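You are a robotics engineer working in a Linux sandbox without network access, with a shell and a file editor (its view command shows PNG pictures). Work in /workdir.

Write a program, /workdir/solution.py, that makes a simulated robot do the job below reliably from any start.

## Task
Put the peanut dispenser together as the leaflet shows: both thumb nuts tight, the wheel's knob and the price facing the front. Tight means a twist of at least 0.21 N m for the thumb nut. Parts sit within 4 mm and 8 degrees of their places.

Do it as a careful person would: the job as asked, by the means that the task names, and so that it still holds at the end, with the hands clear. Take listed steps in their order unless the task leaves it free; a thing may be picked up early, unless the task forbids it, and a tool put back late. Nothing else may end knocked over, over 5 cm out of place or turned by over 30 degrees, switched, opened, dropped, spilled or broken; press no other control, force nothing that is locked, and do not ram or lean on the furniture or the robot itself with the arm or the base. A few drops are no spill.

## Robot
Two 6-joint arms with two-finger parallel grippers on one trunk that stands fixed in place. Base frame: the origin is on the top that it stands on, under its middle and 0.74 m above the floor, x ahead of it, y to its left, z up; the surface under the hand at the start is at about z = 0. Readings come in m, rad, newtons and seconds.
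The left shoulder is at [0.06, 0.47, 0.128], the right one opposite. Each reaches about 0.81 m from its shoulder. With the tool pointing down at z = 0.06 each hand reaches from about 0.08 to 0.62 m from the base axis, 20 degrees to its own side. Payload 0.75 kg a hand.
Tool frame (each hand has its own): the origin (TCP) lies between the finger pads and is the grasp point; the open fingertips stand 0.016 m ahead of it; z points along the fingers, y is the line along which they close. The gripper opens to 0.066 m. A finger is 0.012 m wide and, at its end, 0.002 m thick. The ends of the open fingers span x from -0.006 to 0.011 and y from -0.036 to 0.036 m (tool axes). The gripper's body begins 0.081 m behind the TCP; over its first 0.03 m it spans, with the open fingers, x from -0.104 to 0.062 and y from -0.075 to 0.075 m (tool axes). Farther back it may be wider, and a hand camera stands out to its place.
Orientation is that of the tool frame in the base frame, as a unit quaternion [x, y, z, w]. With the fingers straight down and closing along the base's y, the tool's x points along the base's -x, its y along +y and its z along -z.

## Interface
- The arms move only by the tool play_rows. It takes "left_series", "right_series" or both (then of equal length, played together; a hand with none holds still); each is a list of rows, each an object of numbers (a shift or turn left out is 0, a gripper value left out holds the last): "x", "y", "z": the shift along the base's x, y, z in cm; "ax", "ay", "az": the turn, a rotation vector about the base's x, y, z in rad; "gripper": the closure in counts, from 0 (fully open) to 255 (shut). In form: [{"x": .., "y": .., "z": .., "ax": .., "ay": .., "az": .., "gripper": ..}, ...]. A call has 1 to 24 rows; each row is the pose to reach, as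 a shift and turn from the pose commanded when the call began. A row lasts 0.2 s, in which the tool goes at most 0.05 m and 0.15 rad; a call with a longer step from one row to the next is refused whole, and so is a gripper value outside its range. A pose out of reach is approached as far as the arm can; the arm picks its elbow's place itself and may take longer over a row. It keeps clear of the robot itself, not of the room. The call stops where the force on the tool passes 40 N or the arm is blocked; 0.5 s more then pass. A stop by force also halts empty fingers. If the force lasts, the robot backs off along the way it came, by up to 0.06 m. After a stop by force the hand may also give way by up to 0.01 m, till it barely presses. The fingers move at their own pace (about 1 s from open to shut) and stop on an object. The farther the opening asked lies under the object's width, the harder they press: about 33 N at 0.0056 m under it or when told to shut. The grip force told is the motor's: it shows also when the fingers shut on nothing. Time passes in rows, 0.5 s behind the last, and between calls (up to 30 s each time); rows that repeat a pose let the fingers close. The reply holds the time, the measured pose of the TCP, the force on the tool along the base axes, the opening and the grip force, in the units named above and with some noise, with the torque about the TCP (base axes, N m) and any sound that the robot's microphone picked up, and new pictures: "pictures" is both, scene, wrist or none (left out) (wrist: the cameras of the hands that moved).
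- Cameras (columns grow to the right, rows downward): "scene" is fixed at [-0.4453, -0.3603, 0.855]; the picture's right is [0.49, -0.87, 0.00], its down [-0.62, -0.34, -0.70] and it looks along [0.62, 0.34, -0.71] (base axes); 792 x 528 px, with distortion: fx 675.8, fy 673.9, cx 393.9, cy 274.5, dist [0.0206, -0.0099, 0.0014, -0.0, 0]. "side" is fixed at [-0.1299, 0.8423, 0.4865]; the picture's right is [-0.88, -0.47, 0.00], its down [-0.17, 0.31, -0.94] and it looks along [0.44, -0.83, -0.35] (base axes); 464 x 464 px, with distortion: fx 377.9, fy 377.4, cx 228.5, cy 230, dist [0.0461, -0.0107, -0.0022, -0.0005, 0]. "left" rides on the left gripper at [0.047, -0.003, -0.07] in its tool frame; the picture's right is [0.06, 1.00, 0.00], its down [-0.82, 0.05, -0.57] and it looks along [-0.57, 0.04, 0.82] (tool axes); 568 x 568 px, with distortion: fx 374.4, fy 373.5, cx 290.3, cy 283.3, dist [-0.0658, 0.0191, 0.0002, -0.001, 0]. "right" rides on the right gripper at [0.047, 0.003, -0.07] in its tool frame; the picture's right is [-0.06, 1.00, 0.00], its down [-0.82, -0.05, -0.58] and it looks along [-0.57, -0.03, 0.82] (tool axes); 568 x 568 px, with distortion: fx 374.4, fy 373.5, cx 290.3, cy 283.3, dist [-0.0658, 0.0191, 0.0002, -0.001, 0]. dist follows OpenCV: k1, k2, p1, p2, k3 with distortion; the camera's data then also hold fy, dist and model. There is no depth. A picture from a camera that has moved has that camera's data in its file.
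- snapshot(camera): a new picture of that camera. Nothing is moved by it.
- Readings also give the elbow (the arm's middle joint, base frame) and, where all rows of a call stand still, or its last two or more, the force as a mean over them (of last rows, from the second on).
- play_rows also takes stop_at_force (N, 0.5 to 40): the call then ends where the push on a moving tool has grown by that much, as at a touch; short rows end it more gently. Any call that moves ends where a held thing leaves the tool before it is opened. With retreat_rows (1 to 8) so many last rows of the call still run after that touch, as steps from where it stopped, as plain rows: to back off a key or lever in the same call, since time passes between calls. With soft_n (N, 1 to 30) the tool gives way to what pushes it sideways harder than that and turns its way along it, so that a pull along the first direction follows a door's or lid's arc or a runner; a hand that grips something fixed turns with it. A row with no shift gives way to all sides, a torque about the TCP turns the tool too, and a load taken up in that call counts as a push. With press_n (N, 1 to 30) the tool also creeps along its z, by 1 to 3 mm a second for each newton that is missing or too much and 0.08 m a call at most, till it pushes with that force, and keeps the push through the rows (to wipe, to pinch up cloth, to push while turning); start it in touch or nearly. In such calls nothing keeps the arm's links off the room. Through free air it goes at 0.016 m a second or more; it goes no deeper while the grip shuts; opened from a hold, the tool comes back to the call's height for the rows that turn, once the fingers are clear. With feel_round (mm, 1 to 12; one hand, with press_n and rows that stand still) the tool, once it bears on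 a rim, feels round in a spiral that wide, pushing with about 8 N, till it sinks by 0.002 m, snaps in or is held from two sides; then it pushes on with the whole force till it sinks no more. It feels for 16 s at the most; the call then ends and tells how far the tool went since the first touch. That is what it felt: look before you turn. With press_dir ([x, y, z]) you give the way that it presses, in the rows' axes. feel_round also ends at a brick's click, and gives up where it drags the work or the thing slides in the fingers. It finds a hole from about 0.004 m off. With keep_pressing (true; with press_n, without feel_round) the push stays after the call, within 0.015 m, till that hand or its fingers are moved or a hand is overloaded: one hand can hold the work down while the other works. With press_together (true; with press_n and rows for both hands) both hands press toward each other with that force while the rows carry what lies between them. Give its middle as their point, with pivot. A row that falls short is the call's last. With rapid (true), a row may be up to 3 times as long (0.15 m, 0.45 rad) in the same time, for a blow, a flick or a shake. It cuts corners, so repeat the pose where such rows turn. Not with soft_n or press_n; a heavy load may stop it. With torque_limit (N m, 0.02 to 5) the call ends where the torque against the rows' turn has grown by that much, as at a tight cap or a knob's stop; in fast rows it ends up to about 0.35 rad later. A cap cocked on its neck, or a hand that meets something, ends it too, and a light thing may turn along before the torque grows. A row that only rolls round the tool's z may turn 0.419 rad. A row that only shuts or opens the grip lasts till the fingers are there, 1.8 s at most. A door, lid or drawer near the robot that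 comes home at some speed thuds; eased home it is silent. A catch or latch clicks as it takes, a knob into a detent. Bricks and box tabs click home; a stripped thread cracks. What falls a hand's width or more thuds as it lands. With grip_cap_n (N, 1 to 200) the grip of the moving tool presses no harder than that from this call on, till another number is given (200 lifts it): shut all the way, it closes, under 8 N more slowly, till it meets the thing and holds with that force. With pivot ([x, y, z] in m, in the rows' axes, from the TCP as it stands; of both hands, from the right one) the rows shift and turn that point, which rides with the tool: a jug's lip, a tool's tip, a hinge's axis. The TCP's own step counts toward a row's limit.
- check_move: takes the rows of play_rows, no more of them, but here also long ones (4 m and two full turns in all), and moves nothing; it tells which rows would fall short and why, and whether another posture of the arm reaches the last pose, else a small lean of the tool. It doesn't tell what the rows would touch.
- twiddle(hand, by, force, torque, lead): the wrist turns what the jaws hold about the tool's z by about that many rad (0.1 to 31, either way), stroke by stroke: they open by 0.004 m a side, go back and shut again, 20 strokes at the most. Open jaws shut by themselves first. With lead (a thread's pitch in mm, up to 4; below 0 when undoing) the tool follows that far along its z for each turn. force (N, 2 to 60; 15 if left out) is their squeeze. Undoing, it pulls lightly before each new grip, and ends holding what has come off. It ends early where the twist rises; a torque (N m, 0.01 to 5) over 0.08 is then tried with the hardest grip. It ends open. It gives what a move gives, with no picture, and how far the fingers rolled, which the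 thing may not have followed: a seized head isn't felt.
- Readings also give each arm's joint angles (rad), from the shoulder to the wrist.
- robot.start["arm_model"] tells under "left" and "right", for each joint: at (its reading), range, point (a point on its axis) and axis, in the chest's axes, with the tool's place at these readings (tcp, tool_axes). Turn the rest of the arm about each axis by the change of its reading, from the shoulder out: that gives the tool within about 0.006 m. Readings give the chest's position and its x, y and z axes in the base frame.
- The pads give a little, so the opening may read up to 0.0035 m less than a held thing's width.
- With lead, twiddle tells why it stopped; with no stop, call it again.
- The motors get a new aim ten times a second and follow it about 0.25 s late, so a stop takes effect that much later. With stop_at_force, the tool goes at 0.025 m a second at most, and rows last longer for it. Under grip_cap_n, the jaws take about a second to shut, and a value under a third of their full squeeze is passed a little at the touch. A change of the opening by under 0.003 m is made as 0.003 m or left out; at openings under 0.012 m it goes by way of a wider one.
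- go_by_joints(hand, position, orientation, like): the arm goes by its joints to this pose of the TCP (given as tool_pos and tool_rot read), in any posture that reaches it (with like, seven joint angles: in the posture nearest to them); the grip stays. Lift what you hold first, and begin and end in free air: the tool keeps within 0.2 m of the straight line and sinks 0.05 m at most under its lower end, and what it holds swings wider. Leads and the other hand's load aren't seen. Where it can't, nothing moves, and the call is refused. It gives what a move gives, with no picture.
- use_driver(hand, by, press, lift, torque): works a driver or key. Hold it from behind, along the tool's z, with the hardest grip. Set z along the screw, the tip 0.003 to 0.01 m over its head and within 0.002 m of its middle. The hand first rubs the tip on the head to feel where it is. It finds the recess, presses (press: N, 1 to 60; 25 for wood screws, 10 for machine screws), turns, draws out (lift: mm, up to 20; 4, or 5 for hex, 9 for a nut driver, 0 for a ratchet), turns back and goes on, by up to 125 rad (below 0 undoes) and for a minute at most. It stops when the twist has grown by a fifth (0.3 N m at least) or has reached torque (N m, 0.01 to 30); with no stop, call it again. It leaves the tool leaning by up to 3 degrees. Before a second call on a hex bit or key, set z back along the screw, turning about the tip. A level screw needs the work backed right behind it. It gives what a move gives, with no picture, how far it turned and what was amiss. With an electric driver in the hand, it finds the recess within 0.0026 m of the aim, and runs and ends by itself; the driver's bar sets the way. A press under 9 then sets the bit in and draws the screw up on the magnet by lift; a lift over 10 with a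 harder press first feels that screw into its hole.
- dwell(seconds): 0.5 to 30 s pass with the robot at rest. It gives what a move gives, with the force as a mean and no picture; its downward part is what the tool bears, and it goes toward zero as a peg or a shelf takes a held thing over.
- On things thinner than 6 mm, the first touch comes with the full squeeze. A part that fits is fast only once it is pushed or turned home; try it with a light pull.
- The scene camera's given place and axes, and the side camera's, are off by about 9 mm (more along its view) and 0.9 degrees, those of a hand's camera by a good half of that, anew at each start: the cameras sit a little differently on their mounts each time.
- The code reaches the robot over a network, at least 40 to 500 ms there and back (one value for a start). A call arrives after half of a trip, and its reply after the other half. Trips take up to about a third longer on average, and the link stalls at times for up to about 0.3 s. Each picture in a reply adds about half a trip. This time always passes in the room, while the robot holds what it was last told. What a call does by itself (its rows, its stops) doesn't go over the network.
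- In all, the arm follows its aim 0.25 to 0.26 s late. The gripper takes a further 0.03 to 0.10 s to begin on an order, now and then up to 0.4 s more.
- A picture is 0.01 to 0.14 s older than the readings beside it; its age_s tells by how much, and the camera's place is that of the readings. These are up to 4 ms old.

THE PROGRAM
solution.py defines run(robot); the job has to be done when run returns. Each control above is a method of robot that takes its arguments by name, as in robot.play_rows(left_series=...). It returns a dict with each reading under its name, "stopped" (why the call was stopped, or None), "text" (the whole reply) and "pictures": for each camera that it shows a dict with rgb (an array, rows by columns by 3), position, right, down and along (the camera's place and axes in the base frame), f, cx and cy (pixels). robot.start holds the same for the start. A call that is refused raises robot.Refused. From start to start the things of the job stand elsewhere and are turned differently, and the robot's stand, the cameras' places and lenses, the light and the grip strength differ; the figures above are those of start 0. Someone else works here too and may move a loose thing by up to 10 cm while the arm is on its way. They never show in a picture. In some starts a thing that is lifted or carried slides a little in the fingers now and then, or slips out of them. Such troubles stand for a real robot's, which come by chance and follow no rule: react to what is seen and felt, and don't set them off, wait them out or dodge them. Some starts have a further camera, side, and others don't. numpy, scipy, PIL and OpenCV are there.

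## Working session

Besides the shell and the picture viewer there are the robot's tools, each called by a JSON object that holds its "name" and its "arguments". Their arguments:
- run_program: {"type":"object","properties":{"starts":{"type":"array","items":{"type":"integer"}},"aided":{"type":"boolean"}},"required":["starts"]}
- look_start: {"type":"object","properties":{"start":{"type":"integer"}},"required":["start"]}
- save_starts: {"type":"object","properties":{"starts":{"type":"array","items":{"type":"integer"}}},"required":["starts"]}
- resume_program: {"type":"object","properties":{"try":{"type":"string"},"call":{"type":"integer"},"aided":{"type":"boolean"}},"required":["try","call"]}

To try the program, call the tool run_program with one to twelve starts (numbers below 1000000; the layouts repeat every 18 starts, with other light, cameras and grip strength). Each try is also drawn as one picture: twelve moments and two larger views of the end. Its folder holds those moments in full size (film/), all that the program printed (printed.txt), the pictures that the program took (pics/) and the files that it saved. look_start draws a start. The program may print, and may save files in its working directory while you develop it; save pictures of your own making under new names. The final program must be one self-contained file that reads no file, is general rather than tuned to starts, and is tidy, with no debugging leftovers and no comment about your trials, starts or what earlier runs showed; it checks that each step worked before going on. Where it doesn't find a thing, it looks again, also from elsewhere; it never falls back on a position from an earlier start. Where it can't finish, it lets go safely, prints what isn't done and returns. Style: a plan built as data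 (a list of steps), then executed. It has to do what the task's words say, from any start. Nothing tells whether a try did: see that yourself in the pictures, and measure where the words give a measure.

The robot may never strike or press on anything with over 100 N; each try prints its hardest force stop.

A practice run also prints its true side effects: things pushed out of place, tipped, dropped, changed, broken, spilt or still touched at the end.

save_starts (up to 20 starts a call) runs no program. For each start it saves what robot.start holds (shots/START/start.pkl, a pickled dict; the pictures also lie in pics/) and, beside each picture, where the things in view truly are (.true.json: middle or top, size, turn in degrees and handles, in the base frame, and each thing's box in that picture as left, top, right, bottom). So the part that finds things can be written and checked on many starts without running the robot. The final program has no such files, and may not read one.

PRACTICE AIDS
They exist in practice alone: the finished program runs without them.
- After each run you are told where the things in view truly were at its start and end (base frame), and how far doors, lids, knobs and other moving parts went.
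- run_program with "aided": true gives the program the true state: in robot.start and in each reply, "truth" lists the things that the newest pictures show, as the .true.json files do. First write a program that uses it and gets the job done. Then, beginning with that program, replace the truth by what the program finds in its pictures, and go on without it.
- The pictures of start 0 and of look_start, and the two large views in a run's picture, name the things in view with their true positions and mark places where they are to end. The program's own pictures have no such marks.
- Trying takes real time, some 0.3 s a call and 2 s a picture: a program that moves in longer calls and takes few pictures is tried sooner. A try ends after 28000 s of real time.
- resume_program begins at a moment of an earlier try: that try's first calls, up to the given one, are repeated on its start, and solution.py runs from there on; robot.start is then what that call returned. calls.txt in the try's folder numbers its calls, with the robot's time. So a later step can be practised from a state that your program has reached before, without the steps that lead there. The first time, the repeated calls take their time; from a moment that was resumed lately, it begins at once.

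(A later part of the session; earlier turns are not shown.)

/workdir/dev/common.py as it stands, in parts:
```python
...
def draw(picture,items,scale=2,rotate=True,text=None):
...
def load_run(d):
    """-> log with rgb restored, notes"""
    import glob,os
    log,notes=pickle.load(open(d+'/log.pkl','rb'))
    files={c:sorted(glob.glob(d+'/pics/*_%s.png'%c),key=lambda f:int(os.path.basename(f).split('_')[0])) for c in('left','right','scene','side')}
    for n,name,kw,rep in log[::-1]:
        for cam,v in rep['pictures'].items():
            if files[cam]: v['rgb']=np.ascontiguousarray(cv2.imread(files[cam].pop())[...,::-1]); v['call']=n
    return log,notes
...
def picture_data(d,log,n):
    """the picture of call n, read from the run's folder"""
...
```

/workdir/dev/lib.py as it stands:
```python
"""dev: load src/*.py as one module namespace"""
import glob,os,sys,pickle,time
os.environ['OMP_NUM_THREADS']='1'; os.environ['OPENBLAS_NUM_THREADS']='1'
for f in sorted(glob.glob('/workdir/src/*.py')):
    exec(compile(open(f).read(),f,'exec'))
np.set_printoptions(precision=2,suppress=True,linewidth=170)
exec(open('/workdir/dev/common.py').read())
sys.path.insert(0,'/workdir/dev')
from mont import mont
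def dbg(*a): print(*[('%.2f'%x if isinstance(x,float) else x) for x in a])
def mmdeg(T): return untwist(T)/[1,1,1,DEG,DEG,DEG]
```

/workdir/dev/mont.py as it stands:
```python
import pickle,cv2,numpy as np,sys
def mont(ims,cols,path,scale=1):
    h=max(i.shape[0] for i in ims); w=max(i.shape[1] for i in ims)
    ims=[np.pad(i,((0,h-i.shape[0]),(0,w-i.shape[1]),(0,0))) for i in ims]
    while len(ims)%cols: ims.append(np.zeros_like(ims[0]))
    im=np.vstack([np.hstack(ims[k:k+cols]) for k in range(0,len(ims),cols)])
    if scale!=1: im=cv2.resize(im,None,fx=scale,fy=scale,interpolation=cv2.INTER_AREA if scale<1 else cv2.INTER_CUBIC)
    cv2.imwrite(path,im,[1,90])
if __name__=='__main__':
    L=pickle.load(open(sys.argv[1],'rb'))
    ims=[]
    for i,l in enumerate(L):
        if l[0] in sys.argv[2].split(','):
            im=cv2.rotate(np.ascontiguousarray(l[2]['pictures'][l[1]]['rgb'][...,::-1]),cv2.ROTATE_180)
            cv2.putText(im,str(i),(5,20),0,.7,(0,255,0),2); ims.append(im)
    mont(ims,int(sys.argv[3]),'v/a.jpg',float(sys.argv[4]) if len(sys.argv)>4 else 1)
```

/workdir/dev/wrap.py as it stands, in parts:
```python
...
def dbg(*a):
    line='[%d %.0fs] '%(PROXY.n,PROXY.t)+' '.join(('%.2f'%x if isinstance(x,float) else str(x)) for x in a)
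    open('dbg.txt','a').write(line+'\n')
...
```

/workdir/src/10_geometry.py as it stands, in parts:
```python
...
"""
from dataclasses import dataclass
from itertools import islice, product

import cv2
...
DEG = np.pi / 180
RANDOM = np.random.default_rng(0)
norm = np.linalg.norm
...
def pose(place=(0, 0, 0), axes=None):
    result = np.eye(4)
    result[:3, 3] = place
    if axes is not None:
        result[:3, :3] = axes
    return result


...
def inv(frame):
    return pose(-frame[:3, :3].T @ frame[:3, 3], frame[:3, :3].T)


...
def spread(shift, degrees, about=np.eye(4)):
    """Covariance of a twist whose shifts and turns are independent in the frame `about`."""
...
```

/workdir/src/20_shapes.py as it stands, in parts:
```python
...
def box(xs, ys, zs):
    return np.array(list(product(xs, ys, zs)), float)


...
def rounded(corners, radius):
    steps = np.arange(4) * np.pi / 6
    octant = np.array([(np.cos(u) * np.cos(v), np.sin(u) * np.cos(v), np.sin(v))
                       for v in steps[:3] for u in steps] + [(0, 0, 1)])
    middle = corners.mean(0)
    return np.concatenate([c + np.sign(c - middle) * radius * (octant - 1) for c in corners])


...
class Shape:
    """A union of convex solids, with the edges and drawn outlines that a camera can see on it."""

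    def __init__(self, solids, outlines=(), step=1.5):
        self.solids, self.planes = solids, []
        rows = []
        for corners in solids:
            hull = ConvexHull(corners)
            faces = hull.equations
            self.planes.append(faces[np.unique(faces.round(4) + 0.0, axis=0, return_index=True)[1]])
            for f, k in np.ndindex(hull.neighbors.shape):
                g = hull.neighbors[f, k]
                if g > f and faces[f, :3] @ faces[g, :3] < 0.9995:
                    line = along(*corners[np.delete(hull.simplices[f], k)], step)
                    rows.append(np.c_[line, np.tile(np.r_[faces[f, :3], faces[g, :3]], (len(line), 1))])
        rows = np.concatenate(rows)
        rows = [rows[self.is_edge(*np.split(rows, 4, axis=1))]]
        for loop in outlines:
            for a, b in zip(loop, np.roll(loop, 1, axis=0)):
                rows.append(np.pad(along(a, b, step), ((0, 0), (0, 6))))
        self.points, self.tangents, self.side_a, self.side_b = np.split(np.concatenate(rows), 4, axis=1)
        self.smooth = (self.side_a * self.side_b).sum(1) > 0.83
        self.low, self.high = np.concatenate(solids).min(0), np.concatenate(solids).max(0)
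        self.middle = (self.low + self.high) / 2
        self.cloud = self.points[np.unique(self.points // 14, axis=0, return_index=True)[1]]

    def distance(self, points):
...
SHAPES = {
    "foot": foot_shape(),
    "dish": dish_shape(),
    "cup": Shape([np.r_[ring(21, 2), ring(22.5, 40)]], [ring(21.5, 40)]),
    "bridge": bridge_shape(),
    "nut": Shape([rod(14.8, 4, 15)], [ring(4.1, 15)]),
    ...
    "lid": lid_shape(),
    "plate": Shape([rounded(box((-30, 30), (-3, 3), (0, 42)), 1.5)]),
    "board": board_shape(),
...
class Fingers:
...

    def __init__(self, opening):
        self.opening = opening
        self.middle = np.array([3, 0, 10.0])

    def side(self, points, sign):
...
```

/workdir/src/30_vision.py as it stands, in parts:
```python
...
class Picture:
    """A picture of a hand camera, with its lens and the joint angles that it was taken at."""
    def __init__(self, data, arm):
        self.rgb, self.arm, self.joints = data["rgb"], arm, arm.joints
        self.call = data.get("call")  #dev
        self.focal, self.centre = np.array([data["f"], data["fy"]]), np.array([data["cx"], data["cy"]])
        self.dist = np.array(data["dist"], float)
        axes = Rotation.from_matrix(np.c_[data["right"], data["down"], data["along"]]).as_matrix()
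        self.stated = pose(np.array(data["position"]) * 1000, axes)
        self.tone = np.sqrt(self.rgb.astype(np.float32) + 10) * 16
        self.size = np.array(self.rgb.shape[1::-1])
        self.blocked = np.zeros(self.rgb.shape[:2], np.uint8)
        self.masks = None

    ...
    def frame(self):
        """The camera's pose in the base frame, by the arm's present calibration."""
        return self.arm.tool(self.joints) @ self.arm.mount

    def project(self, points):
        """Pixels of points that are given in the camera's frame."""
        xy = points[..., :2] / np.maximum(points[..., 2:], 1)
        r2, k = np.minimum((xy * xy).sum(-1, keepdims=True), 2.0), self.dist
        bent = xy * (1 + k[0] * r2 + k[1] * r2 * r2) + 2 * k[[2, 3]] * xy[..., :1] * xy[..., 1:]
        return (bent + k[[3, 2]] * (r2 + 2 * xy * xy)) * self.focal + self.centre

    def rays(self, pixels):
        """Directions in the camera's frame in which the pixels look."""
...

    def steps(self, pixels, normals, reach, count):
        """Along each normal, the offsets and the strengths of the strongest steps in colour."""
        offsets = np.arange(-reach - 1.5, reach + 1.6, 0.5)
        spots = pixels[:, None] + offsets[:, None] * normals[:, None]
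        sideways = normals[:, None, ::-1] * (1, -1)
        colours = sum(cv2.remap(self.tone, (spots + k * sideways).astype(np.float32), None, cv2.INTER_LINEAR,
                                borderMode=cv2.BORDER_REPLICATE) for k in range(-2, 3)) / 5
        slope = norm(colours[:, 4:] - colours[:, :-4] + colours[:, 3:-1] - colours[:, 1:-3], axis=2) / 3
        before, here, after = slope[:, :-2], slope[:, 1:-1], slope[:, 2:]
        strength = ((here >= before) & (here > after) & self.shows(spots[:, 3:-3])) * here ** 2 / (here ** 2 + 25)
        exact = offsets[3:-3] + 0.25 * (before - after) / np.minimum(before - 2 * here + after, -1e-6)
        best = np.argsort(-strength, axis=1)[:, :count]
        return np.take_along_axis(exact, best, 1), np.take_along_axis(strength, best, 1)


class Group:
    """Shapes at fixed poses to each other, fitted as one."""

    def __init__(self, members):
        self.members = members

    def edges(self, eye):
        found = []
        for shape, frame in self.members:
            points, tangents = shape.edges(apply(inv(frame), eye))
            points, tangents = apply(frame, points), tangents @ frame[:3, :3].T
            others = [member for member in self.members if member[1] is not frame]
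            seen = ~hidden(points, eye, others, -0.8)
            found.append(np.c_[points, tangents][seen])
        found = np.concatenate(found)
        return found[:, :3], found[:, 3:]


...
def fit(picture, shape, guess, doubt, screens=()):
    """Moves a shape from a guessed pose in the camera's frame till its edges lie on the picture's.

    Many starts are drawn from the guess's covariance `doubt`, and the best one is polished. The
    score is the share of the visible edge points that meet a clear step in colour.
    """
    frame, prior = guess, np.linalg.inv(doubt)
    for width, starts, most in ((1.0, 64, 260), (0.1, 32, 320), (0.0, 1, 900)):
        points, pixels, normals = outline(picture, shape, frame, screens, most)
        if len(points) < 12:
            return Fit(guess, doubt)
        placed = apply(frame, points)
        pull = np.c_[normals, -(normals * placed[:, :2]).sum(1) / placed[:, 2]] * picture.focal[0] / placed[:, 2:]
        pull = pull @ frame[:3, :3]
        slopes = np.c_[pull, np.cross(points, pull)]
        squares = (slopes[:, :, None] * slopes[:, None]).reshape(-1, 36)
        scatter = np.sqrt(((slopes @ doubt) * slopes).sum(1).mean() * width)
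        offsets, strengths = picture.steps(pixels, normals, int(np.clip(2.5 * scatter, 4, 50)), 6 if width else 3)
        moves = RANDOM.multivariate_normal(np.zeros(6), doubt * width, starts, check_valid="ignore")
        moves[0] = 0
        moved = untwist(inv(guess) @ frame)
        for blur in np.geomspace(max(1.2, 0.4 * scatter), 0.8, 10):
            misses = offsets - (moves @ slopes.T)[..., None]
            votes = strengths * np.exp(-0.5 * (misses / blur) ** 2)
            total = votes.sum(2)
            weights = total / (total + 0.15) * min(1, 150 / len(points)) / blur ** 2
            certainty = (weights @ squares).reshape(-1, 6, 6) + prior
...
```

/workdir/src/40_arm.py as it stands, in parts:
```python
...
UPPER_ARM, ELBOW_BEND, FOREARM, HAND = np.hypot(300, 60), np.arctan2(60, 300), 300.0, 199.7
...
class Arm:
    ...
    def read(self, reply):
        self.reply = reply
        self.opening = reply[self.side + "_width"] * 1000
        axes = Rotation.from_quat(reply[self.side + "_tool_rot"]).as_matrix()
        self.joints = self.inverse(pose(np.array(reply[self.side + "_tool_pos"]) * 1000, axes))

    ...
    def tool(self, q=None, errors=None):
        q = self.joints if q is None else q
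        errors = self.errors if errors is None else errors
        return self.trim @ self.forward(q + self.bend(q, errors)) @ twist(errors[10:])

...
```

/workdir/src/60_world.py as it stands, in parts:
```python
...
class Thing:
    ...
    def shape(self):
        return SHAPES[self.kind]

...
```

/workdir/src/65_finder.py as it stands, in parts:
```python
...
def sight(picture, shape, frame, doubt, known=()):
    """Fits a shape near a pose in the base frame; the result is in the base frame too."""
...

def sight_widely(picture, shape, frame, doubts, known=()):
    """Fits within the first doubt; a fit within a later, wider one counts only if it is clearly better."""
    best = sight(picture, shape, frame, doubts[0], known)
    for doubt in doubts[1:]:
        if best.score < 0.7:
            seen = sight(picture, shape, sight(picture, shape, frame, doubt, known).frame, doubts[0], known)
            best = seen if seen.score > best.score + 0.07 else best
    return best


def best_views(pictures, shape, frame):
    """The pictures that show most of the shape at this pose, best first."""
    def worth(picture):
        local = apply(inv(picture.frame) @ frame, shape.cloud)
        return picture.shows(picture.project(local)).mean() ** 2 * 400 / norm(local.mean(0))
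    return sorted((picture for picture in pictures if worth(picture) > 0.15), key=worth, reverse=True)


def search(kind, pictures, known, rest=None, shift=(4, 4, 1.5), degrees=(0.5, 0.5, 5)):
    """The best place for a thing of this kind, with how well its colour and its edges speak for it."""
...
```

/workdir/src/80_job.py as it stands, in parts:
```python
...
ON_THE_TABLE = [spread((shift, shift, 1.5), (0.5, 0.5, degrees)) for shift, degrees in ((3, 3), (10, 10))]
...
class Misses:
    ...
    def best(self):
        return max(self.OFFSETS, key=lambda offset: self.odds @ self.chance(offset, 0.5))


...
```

View /workdir/v/a.jpg

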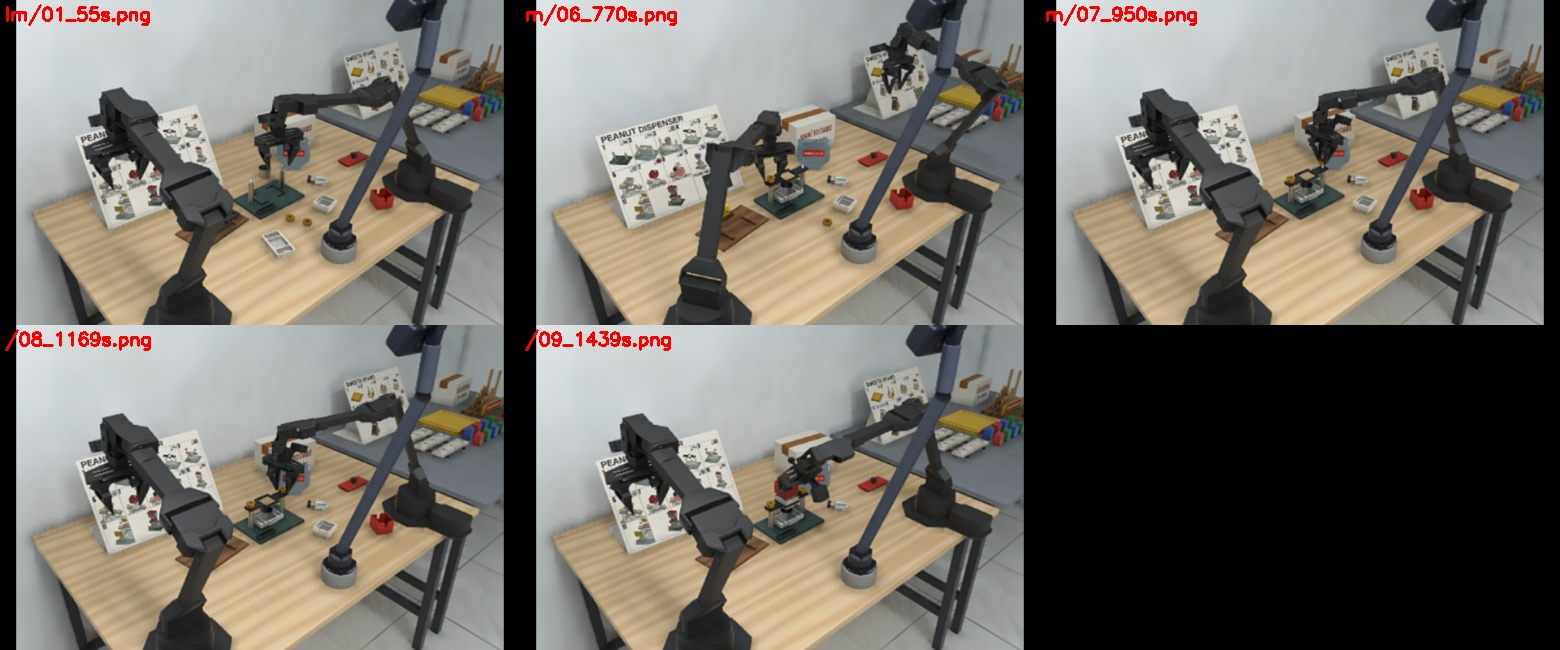

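```bash
cd /workdir; python - <<'E'
import glob,re,numpy as np,collections
np.set_printoptions(precision=1,suppress=True,linewidth=200)
A=collections.defaultdict(list); P=collections.defaultdict(list); T=collections.defaultdict(list)
for d in sorted(glob.glob('runs/018_*')):
    at=None; tries=[]
    for l in open(d+'/dbg.txt'):
        m=re.search(r'\]    at \[(.*)\]',l)
        if m: at=np.array(m[1].split(),float)
        m=re.search(r'ATTEMPT (.*) \[(.*)\] \[(.*)\] (\S+)',l)
        if m: v=np.array(m[3].split(),float); T[m[1].split()[-1]].append(np.r_[v,float(m[4])]); tries.append(1)
        m=re.search(r'placed (\w+) (\S+) (\S+) (\S+) \[(.*)\]',l)
        if m: A[m[1]].append(at[2]); P[m[1]].append((float(m[3]),float(m[4]),len(tries))); tries=[]
for k in A:
    p=np.array(P[k]); t=np.array(T[k]); print(k,'\n  held z',np.array(A[k]),'\n  aside ',p[:,0],'\n  high  ',p[:,1],'\n  tries ',p[:,2].astype(int))
    miss=t[t[:,3]>=1.5]; print('  misses',' '.join('(%.1f %.1f %.1f)'%tuple(x[:3]) for x in miss))
E
```

```text
dish 
  held z [-0.4 -0.1 -0.3 -0.2 -0.3 -0.2 -0.5  0.5 -0.1 -0.3 -0.  -0.1] 
  aside  [0.5 0.9 0.8 0.8 0.8 0.7 0.3 1.  0.5 0.5 0.7 0.5] 
  high   [-0.2 -0.1 -0.3 -0.4 -0.3 -0.4 -0.4 -0.  -0.5 -0.2 -0.2 -0.2] 
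  tries  [ 7  3  1  1  2  4  4  4 10  1  3  1]
  misses (-1.6 0.8 5.9) (-1.1 1.3 4.9) (0.8 -1.0 4.5) (2.2 -0.7 2.6) (-2.0 0.9 7.6) (0.5 -0.9 4.0) (-0.9 1.4 7.5) (-1.0 1.3 4.6) (-1.4 1.0 6.7) (-0.4 -0.7 4.1) (-0.6 0.9 4.4) (-1.2 1.1 6.0) (-1.0 -1.8 8.9) (-1.6 1.0 9.0) (1.5 0.7 5.1) (1.6 2.5 8.3) (2.1 -0.6 7.7) (1.3 -1.2 4.5) (-1.8 1.8 9.6) (-1.8 1.2 6.1) (1.2 -0.9 4.8) (-2.4 0.6 4.8) (1.3 -1.2 4.2) (-1.8 0.7 6.4) (-1.8 0.5 5.2) (-2.0 0.4 4.3) (-0.4 1.2 4.5)
cup 
  held z [ 0.1  0.1  0.  -0.1  0.5  0.2  0.1  0.6  0.4  0.1  0.1  0.3] 
  aside  [2.1 1.7 2.7 0.7 1.4 0.4 1.6 1.7 2.2 2.  1.4 2.4] 
  high   [0.6 0.4 0.8 0.7 0.3 0.4 0.6 0.7 0.8 1.  0.7 0.8] 
  tries  [1 1 1 2 1 1 1 1 1 1 1 1]
  misses (-1.8 1.0 15.4)
bridge 
  held z [-0.5 -0.6  3.5  7.9 -0.5 -0.1  4.9 -0.2  7.   6.9 -0.8  7.4  7.2 -0.3 -0.8  7.3 -0.8 -0.7] 
  aside  [0.5 0.2 0.4 2.7 0.5 1.3 0.5 1.2 0.8 1.  0.7 1.1 0.6 3.5 0.2 1.  0.5 0.3] 
  high   [-0.5 -0.2 -0.6  7.2 -0.4 -0.9 -0.1 -0.3  7.1  7.  -0.3  7.5 -0.8 -1.8  0.2  7.1 -0.9 -0.3] 
  tries  [1 1 1 1 1 1 1 3 4 1 2 1 1 1 1 1 1 1]
  misses (1.5 0.9 21.6) (1.4 -1.3 19.4) (0.6 1.1 18.1) (2.4 1.0 19.4) (-1.3 -1.2 19.0) (0.1 0.9 18.1)
nut 
  held z [8.3 6.7 7.1 6.3 7.7 6.9 7.7 6.5 8.1 6.8 7.2 7.  7.7 6.9 7.5 8.2 8.3 6.8 7.6 6.9 8.2 6.5 7.7 6.5] 
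  aside  [0.5 1.2 0.2 1.  0.5 0.4 0.2 0.8 1.1 2.3 0.5 0.2 0.3 0.8 0.5 0.1 0.2 0.6 1.1 1.6 0.2 0.8 1.  0.6] 
  high   [9.5 6.4 7.6 5.9 8.2 7.1 7.7 6.5 8.7 6.  7.3 6.8 8.5 7.1 8.2 9.8 9.2 6.5 8.4 6.6 8.9 6.6 8.9 6.1] 
  tries  [3 2 3 1 1 1 1 1 1 5 4 1 1 3 1 1 2 1 1 6 2 4 3 1]
  misses (-0.2 1.3 11.9) (-0.9 1.4 12.4) (-1.6 -0.1 11.4) (1.2 0.2 11.3) (1.4 0.1 11.2) (-1.0 0.7 11.2) (0.6 -0.0 11.5) (-0.1 -0.2 11.3) (-0.1 -0.9 11.4) (1.8 0.5 11.8) (1.5 0.8 12.4) (0.7 0.2 10.9) (0.1 -2.1 13.0) (-1.4 0.1 11.6) (-0.4 2.0 13.9) (-1.7 1.7 11.3) (-0.9 0.9 11.9) (2.0 -0.9 12.0) (0.4 0.2 11.2) (-1.2 0.2 11.9) (-0.4 1.6 12.6) (-0.1 0.1 10.5) (0.2 -0.8 10.8) (0.8 2.2 10.7) (1.7 -0.1 11.8) (-2.1 2.1 13.8)
spout 
  held z [ 0.1  0.1  1.6 -0.1 -0.1 -0.1  0.2  0.6  0.1  0.9  0.1] 
  aside  [0.8 0.2 0.3 0.5 0.7 0.4 0.5 0.5 0.6 0.4 0.7] 
  high   [ 0.3  0.5 -0.5 -0.  -0.5 -0.2 -0.4  0.3 -0.3  0.9  0.3] 
  tries  [1 1 1 1 1 1 1 1 1 1 1]
  misses 
housing 
  held z [ 0.8 -0.1  0.2  0.6 -0.1 -0.3  0.4  0.8  0.4] 
  aside  [0.5 0.3 1.  1.2 0.8 0.5 0.3 0.9 0.6] 
  high   [0.9 0.4 0.8 1.1 0.3 0.1 0.3 1.4 0.2] 
  tries  [1 1 1 1 1 1 2 3 2]
  misses (-0.9 2.7 11.1) (-1.1 0.5 7.7) (-1.1 0.8 8.3) (-0.6 1.8 9.7)
wheel 
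  held z [ 0.1 -0.8  0.  -0.1 -0.3  0.1  0.7  0.7  0.5 -0.6] 
  aside  [1.5 0.2 1.  1.3 0.7 1.2 1.  1.3 0.7 1.2] 
  high   [-0.1  0.1 -0.3  2.5 -0.4 -1.1 -0.5 -0.1  0.4  1.9] 
  tries  [1 1 1 2 1 1 1 1 1 1]
  misses 
hopper 
  held z [ 0.3  0.5  0.4 -0.2 -0.3  1.5  0.   1.1] 
  aside  [0.5 1.  0.7 1.6 1.3 1.4 0.2 3.4] 
  high   [ 0.6  0.7  1.  -0.3 -0.6  1.  -0.   1.1] 
  tries  [1 1 1 1 1 1 2 1]
  misses (-0.1 -2.6 7.7)
lid 
  held z [-0.5  0.1  0.1  0.6  0.6  0.5 -0.6] 
  aside  [0.4 1.  1.8 0.6 2.6 1.8 1.2] 
  high   [0.6 1.1 0.6 1.2 0.4 0.8 0.6] 
  tries  [ 1  1  1  1  1  1 10]
  misses (-0.7 0.1 8.2) (-2.2 0.4 7.2) (-1.3 -0.6 6.6) (0.3 -0.0 7.5) (1.9 2.1 7.3) (0.6 1.8 10.7) (-1.0 0.9 6.5) (-1.1 0.1 7.5) (-1.1 -1.3 7.7)
plate 
  held z [ 0.8  1.   0.7  0.2  2.6  4.6  0.4 -0.1] 
  aside  [0.4 0.7 0.4 0.1 0.5 0.4 0.6 0.7] 
  high   [ 1.3  0.6  1.   0.5 16.7  0.5  0.5 -0.3] 
  tries  [1 5 1 2 1 2 1 1]
  misses (1.7 0.2 9.2) (1.3 1.0 8.6) (0.1 -0.6 7.6) (0.9 0.6 8.3) (1.2 0.1 8.5) (1.6 1.1 12.8)
```

```bash
cd /workdir; cat > dev/t22.py <<'E'
exec(open('/workdir/dev/lib.py').read())
R=[]
def tq(q):
    pitch,weight=q[1]+q[2],0.63
    fr=weight*np.sin(pitch)*np.sin(q[4])*-np.sin(q[3]); w=weight*(np.sin(pitch)*np.cos(q[4])*np.cos(q[3])+np.cos(pitch)*np.sin(q[4])); el=3.4*np.sin(pitch)
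    return np.array([0,6.2*np.sin(q[1]+ELBOW_BEND)+el,el,fr,w,0])
for d in sorted(glob.glob('/workdir/runs/018_*')):
    moves=pickle.load(open(d+'/moves.pkl','rb'))
    for n,side,before,aim,batch,after,load,force in moves:
        if len(batch)>=5 and abs(batch[-1]-aim).max()>0.15 and batch[-1][2]>1.1 and abs(batch[-1]-after).max()<0.15:
            q=batch[-1]; R.append(np.r_[tq(q),np.sign(q-aim)*(abs(q-aim)>0.06),(q-after)*1000,abs(batch[-1]-batch[-3]).max()<1e-6])
R=np.array(R); print(len(R))
for rest in(0,1):
  for j in range(6):
    m=(R[:,6+j]!=0)&(R[:,18]==rest); A=np.c_[np.ones(m.sum()),R[m,j],R[m,6+j],R[m,6+j]*abs(R[m,j])]; c,*_=np.linalg.lstsq(A,R[m,12+j],rcond=None)
    print(rest,j,m.sum(),c,(R[m,12+j]-A@c).std().round(1),np.percentile(abs(R[m,12+j]-A@c),99).round(1))
E
python dev/t22.py
```

```text
1340
0 0 287 [-0.42  0.    1.61  0.  ] 5.7 24.8
0 1 299 [-0.14 -3.08  3.11  1.77] 4.3 17.6
0 2 382 [-9.93  1.35 -1.21  3.35] 10.1 46.0
0 3 230 [  0.36 -14.61   2.73  -0.85] 3.7 12.0
0 4 373 [-1.72 -4.51  4.17  1.18] 7.7 38.7
0 5 740 [2.   0.   4.45 0.  ] 8.8 38.6
1 0 424 [1.3  0.   2.98 0.  ] 6.5 23.6
1 1 424 [-2.21 -2.38  4.63  1.21] 5.0 20.9
1 2 461 [ 7.11 -4.38  1.6   1.9 ] 8.1 43.6
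1 3 212 [-0.28 -9.42  1.61  4.57] 4.3 16.6
1 4 401 [-0.96 -3.05  3.5   2.99] 6.1 18.8
1 5 404 [2.32 0.   1.99 0.  ] 10.9 48.5
```

```bash
cd /workdir; mkdir -p backup/src_018 && cp src/* backup/src_018/; python - <<'E'
import re
def sub(path,a,b,n=1):
    s=open(path).read(); assert s.count(a)>=1,(path,a); open(path,'w').write(s.replace(a,b) if n==0 else s.replace(a,b,n))
g='src/10_geometry.py'
sub(g,'''from dataclasses import dataclass
from itertools import islice, product
''','''from collections import Counter
from dataclasses import dataclass
from functools import cached_property, lru_cache
from itertools import chain, islice, product
''')
sub(g,'''RANDOM = np''','''UP = np.array([0, 0, 1.0])
RANDOM = np''')
p='src/20_shapes.py'
sub(p,'''    """A union of convex solids, with the edges and drawn outlines that a camera can see on it."""

    def __init__(self, solids, outlines=(), step=1.5):
        self.solids, self.planes = solids, []
''','''    """A union of convex solids, with the edges and drawn outlines that a camera can see on it.

    A `yellow` shape is told by its colour alone. The `cloud` is a sparse set of points all over it.
    """

    def __init__(self, solids, outlines=(), step=1.5, yellow=False):
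        self.solids, self.planes, self.yellow = solids, [], yellow
''')
sub(p,'''        self.low, self.high = np.concatenate(solids).min(0), np.concatenate(solids).max(0)
        self.middle = (self.low + self.high) / 2
        self.cloud = self.points[np.unique(self.points // 14, axis=0, return_index=True)[1]]
''','''        self.hull = ConvexHull(np.concatenate(solids))
        self.low, self.high = self.hull.min_bound, self.hull.max_bound
        self.middle = (self.low + self.high) / 2
        points = np.r_[self.hull.points[self.hull.vertices], self.points]
        self.cloud = points[np.unique(points // 14, axis=0, return_index=True)[1]]
''')
sub(p,'''Shape([rounded(box((-30, 30), (-3, 3), (0, 42)), 1.5)])''','''Shape([rounded(box((-30, 30), (-3, 3), (0, 42)), 1.5)], step=1, yellow=True)''')
sub(p,'''    def __init__(self, opening):
        self.opening = opening
        self.middle = np.array([3, 0, 10.0])
''','''    yellow = False

    def __init__(self, opening):
        self.opening = opening
''')
v='src/30_vision.py'
sub(v,'''        self.tone = np.sqrt(self.rgb.astype(np.float32) + 10) * 16
''','')
sub(v,'''        return self.arm.tool(self.joints) @ self.arm.mount

''','''        return self.arm.tool(self.joints) @ self.arm.mount

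    def tone(self, yellow):
        """The picture on a scale on which grain counts about alike everywhere, or only how yellow it is."""
        if not yellow:
            return np.sqrt(self.rgb.astype(np.float32) + 10) * 16
        red, green, blue = np.log(self.rgb + np.float32(8)).transpose(2, 0, 1)
        return cv2.merge([np.clip(np.minimum(red, green + 0.2) - blue, 0.6, 1.1) * 40] * 3)

''')
sub(v,'''    def steps(self, pixels, normals, reach, count):
        """Along each normal, the offsets and the strengths of the strongest steps in colour."""''','''    def steps(self, tone, pixels, normals, reach, count):
        """Along each normal, the offsets and the strengths of the strongest steps in tone."""''')
sub(v,'cv2.remap(self.tone, (spots','cv2.remap(tone, (spots')
sub(v,'''    """Shapes at fixed poses to each other, fitted as one."""

''','''    """Shapes at fixed poses to each other, fitted as one."""

    yellow = False

''')
sub(v,'''    frame, prior = guess, np.linalg.inv(doubt)
''','''    frame, prior, tone = guess, np.linalg.inv(doubt), picture.tone(shape.yellow)
''')
sub(v,'''        offsets, strengths = picture.steps(pixels, normals, int(np.clip(2.5 * scatter, 4, 50)), 6 if width else 3)
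''','''        reach = int(np.clip(2.5 * scatter, 4, 50))
        offsets, strengths = picture.steps(tone, pixels, normals, reach, 6 if width else 3)
''')
sub('src/65_finder.py','if best.score < 0.7:','if best.score < 0.85:')
E
cat > dev/t23.py <<'E'
# refit noted plate pictures
exec(open('/workdir/dev/lib.py').read())
class A: joints=None
ims=[]
for r in sys.argv[1:]:
    d=glob.glob('/workdir/runs/'+r.replace('_','_start'))[0]; log,notes=pickle.load(open(d+'/log.pkl','rb'))
    for tag,n,side,_,items,info in notes:
        if items[0][0]=='plate' and tag in('take','placed'):
            p=Picture(picture_data(d,log,n),A); A.tool=lambda q:pose(); A.mount=pose(); f=items[0][1]
            s=sight_widely(p,SHAPES['plate'],f,ON_THE_TABLE if tag=='take' else [spread((1,1,1.5),.7),spread(3,3),spread(6,7)])
            print(r,n,tag,info[:1],round(s.score,2),s.count,mmdeg(inv(f)@s.frame))
            ims.append(draw(p,[(SHAPES['plate'],s.frame)],1.5,True,'%s %d'%(r,n)))
mont(ims[:12],4,'v/a.jpg',.45)
E
python dev/t23.py 018_31 018_22 018_25 018_28 018_29 018_32 018_33
```

```text
018_31 1242 take [0.71] 0.61 132 [-5.55 -7.75 -0.06 -0.25  0.01 -0.02]
018_31 1245 take [0.53] 0.28 132 [ 0.22  0.47 -0.32  0.21 -0.   -0.16]
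018_31 1279 placed [0.73] 0.73 132 [ -5.95  -1.57 -28.73  -1.54  -1.02   0.09]
018_31 1288 take [0.77] 0.46 132 [ 0.65 -0.33 -2.17  0.01 -0.11 -0.19]
018_31 1292 take [0.72] 0.54 132 [-7.58 -0.2  -7.28 -0.   -0.7  -0.33]
018_31 1309 take [0.8] 0.41 162 [-2.31  5.76  0.    0.49 -0.04  0.07]
018_31 1319 take [0.79] 0.45 134 [-0.26 -0.41 -3.14  0.01  0.08  0.34]
018_31 1356 placed [0.98] 0.73 132 [ 0.26 -0.37 -3.11 -1.41  0.18 -0.07]
018_22 986 take [0.98] 0.76 132 [ 0.29 -0.41 -0.3   0.04  0.04  0.06]
018_22 989 take [0.88] 0.69 132 [ 0.31 -0.35 -0.51  0.01  0.01  0.01]
018_22 1023 placed [0.83] 0.73 132 [  3.9   -0.2  -17.21  -0.17  -1.62   0.14]
018_25 855 take [0.92] 0.7 132 [-0.06 -0.45  1.95  0.04 -0.03  0.01]
018_25 859 take [0.85] 0.65 132 [ 0.38  0.11 -0.52 -0.03  0.04 -0.11]
018_25 937 placed [0.98] 0.8 132 [-0.07  1.06  0.47  2.02 -0.02 -0.12]
018_28 972 take [0.9] 0.69 132 [-1.09 -0.42 -1.95  0.03  0.01 -0.11]
018_28 976 take [0.88] 0.75 132 [-0.74 -0.37 -1.45  0.04 -0.06  0.11]
018_28 1019 placed [0.87] 0.84 132 [ 1.24  1.74 -0.73  3.33 -2.26 -0.01]
018_29 999 take [0.94] 0.67 132 [-0.05 -0.36  1.55  0.02  0.02  0.1 ]
018_29 1007 take [0.92] 0.81 132 [ 0.18 -0.29  0.37  0.01  0.03  0.04]
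018_29 1064 placed [0.92] 0.77 132 [ 1.3   2.09 -1.85  3.64 -1.57  0.03]
018_32 1005 take [0.89] 0.71 132 [-0.07 -0.41  1.61  0.02  0.06  0.14]
018_32 1012 take [0.89] 0.67 132 [ 0.32 -0.27  0.11  0.02 -0.01  0.12]
018_32 1058 placed [0.97] 0.78 132 [ 0.2   1.15 -1.56  1.01  0.12  0.09]
018_33 1238 take [0.98] 0.82 132 [-0.05  0.46  1.96  1.14  0.    0.02]
018_33 1244 take [0.95] 0.74 132 [ 0.33  0.31 -0.33 -0.02 -0.06  0.06]
018_33 1278 placed [0.97] 0.73 132 [-0.01  0.21 -2.51 -0.08 -0.02  0.07]
```

View /workdir/v/a.jpg

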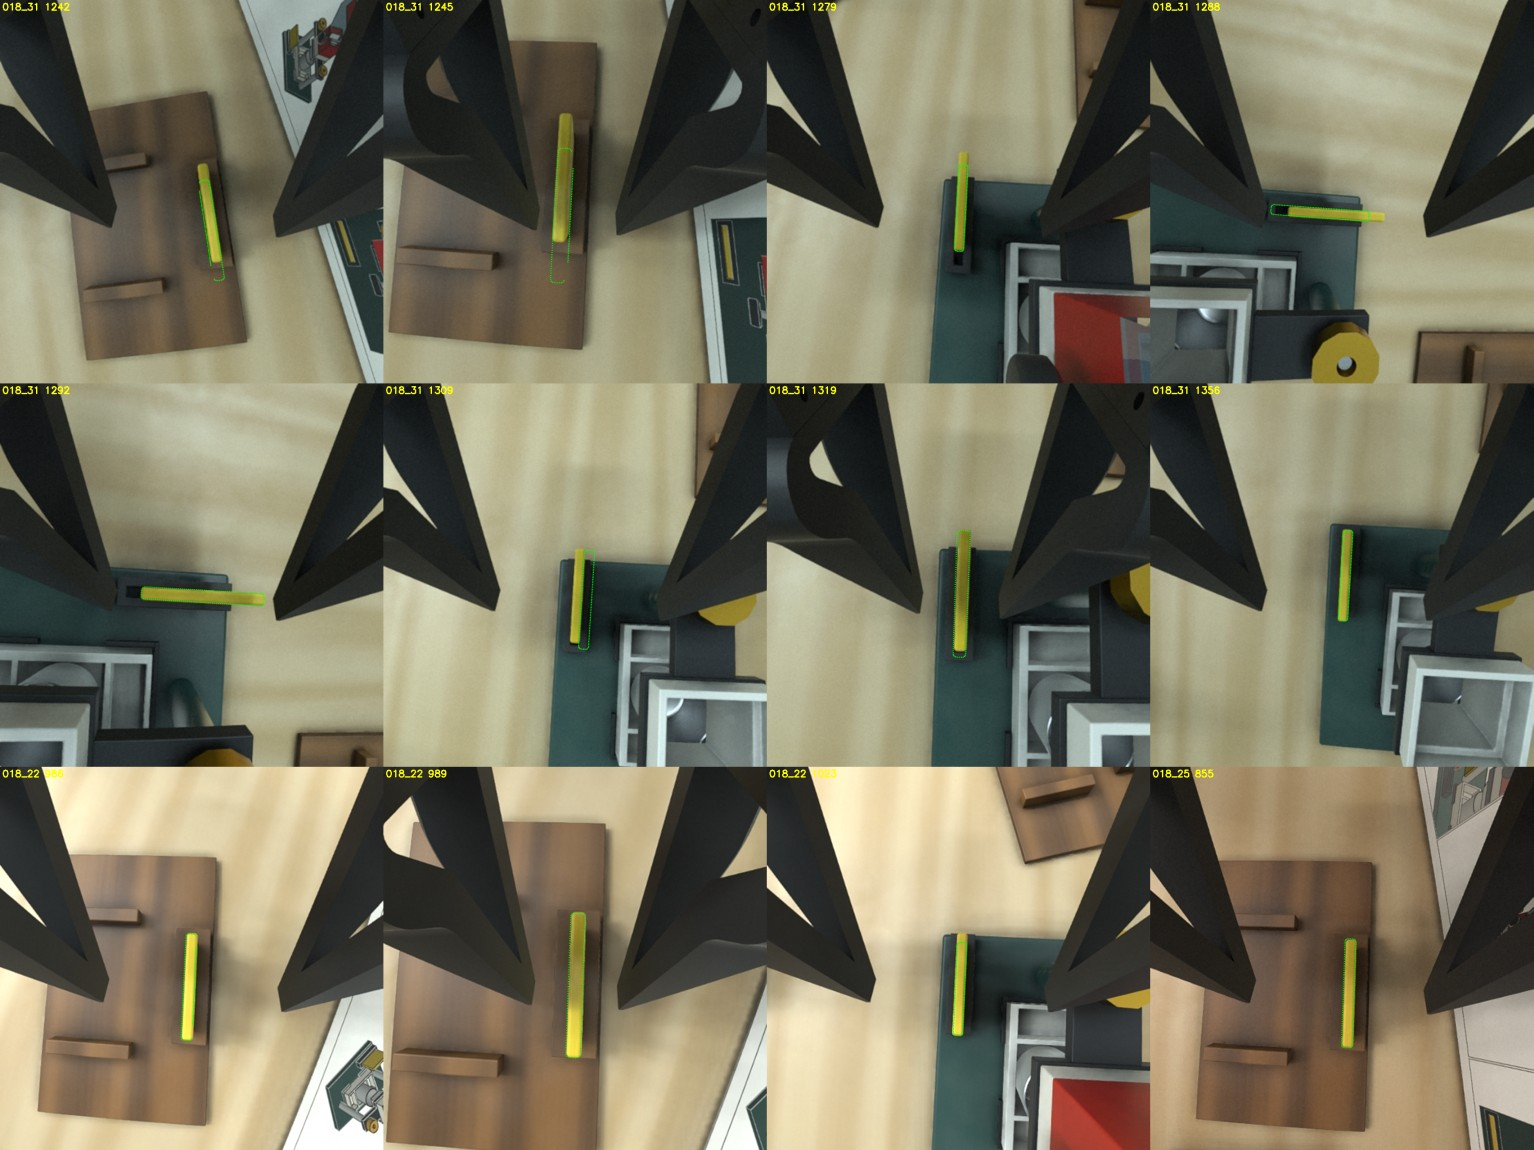

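```bash
cd /workdir; cp backup/src_018/30_vision.py src/; cat > dev/ed.py <<'E'
def sub(path,a,b,n=1):
    path='/workdir/src/'+[f for f in __import__('os').listdir('/workdir/src') if f.startswith(path)][0]
    s=open(path).read(); assert s.count(a)>=1,(path,a); assert n==0 or s.count(a)==n,(path,a,s.count(a)); open(path,'w').write(s.replace(a,b))
def between(path,a,b,new):
    "replaces from the start of a up to (not including) b"
    path='/workdir/src/'+[f for f in __import__('os').listdir('/workdir/src') if f.startswith(path)][0]
    s=open(path).read(); assert s.count(a)==1,(a,s.count(a)); i=s.index(a); j=len(s) if b is None else s.index(b,i+1); open(path,'w').write(s[:i]+new+s[j:])
E
python - <<'E'
exec(open('dev/ed.py').read())
sub('20','''    A `yellow` shape is told by its colour alone. The `cloud` is a sparse set of points all over it.''','''    The `cloud` is a sparse set of points all over it.''')
sub('20',', step=1.5, yellow=False):',', step=1.5):')
sub('20','self.solids, self.planes, self.yellow = solids, [], yellow','self.solids, self.planes = solids, []')
sub('20',', step=1, yellow=True)',', step=1)')
sub('20','''    yellow = False

''','')
between('65','def sight_widely','def best_views','''def sight_widely(picture, shape, frame, doubts, known=()):
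    """Fits within the first doubt; a fit within a later, wider one counts only if it is clearly better.

    A wide fit is made twice, since the ends of a long thing only show once its sides are found.
    """
    best = sight(picture, shape, frame, doubts[0], known)
    for doubt in doubts[1:]:
        guess = frame
        for _ in range(2):
            if best.score < 0.88:
                seen = sight(picture, shape, sight(picture, shape, guess, doubt, known).frame, doubts[0], known)
                guess, best = seen.frame, seen if seen.score > best.score + 0.07 else best
    return best


''')
E
python dev/t23.py 018_31 018_22 018_25 018_28 | cut -c1-100
```

```text
018_31 1242 take [0.71] 0.79 132 [ 0.04  1.36  0.2   1.94 -0.14 -0.19]
018_31 1245 take [0.53] 0.96 164 [-17.4    0.21  -2.58   0.6    0.13  -0.13]
018_31 1279 placed [0.73] 0.82 132 [-1.42  0.18  3.18  0.06  1.01  0.17]
018_31 1288 take [0.77] 0.8 132 [ 0.83  0.03  2.76  0.01 -0.06  0.02]
018_31 1292 take [0.72] 0.8 132 [-1.64 -0.04 -1.51 -0.03 -0.1  -0.07]
018_31 1309 take [0.8] 0.83 134 [-1.07  0.02  2.67 -0.01 -0.13  0.04]
018_31 1319 take [0.79] 0.8 134 [ 0.05 -0.01  0.02 -0.01 -0.13 -0.  ]
018_31 1356 placed [0.98] 0.98 132 [-0.    0.62  0.12  0.87 -0.01 -0.02]
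018_22 986 take [0.98] 0.98 132 [-0.01  0.41  0.15  0.57  0.01 -0.01]
018_22 989 take [0.88] 0.9 132 [ 0.85  0.    2.79  0.    0.01 -0.01]
018_22 1023 placed [0.83] 0.89 132 [-1.21  0.06  6.02 -0.04 -0.31  0.01]
018_25 855 take [0.92] 0.92 132 [-0.03  0.01  0.32  0.02  0.04 -0.01]
018_25 859 take [0.85] 0.88 132 [ 0.89  0.03  2.95 -0.    0.07  0.05]
018_25 937 placed [0.98] 0.98 132 [ 0.02  0.36  0.07  0.51 -0.01  0.02]
018_28 972 take [0.9] 0.92 132 [-0.04  0.01  0.57  0.01  0.06  0.01]
018_28 976 take [0.88] 0.89 132 [-0.04  0.   -0.08  0.    0.05 -0.  ]
018_28 1019 placed [0.87] 0.97 132 [ 2.39 -1.14  0.49 -1.82 -3.87 -0.06]
```

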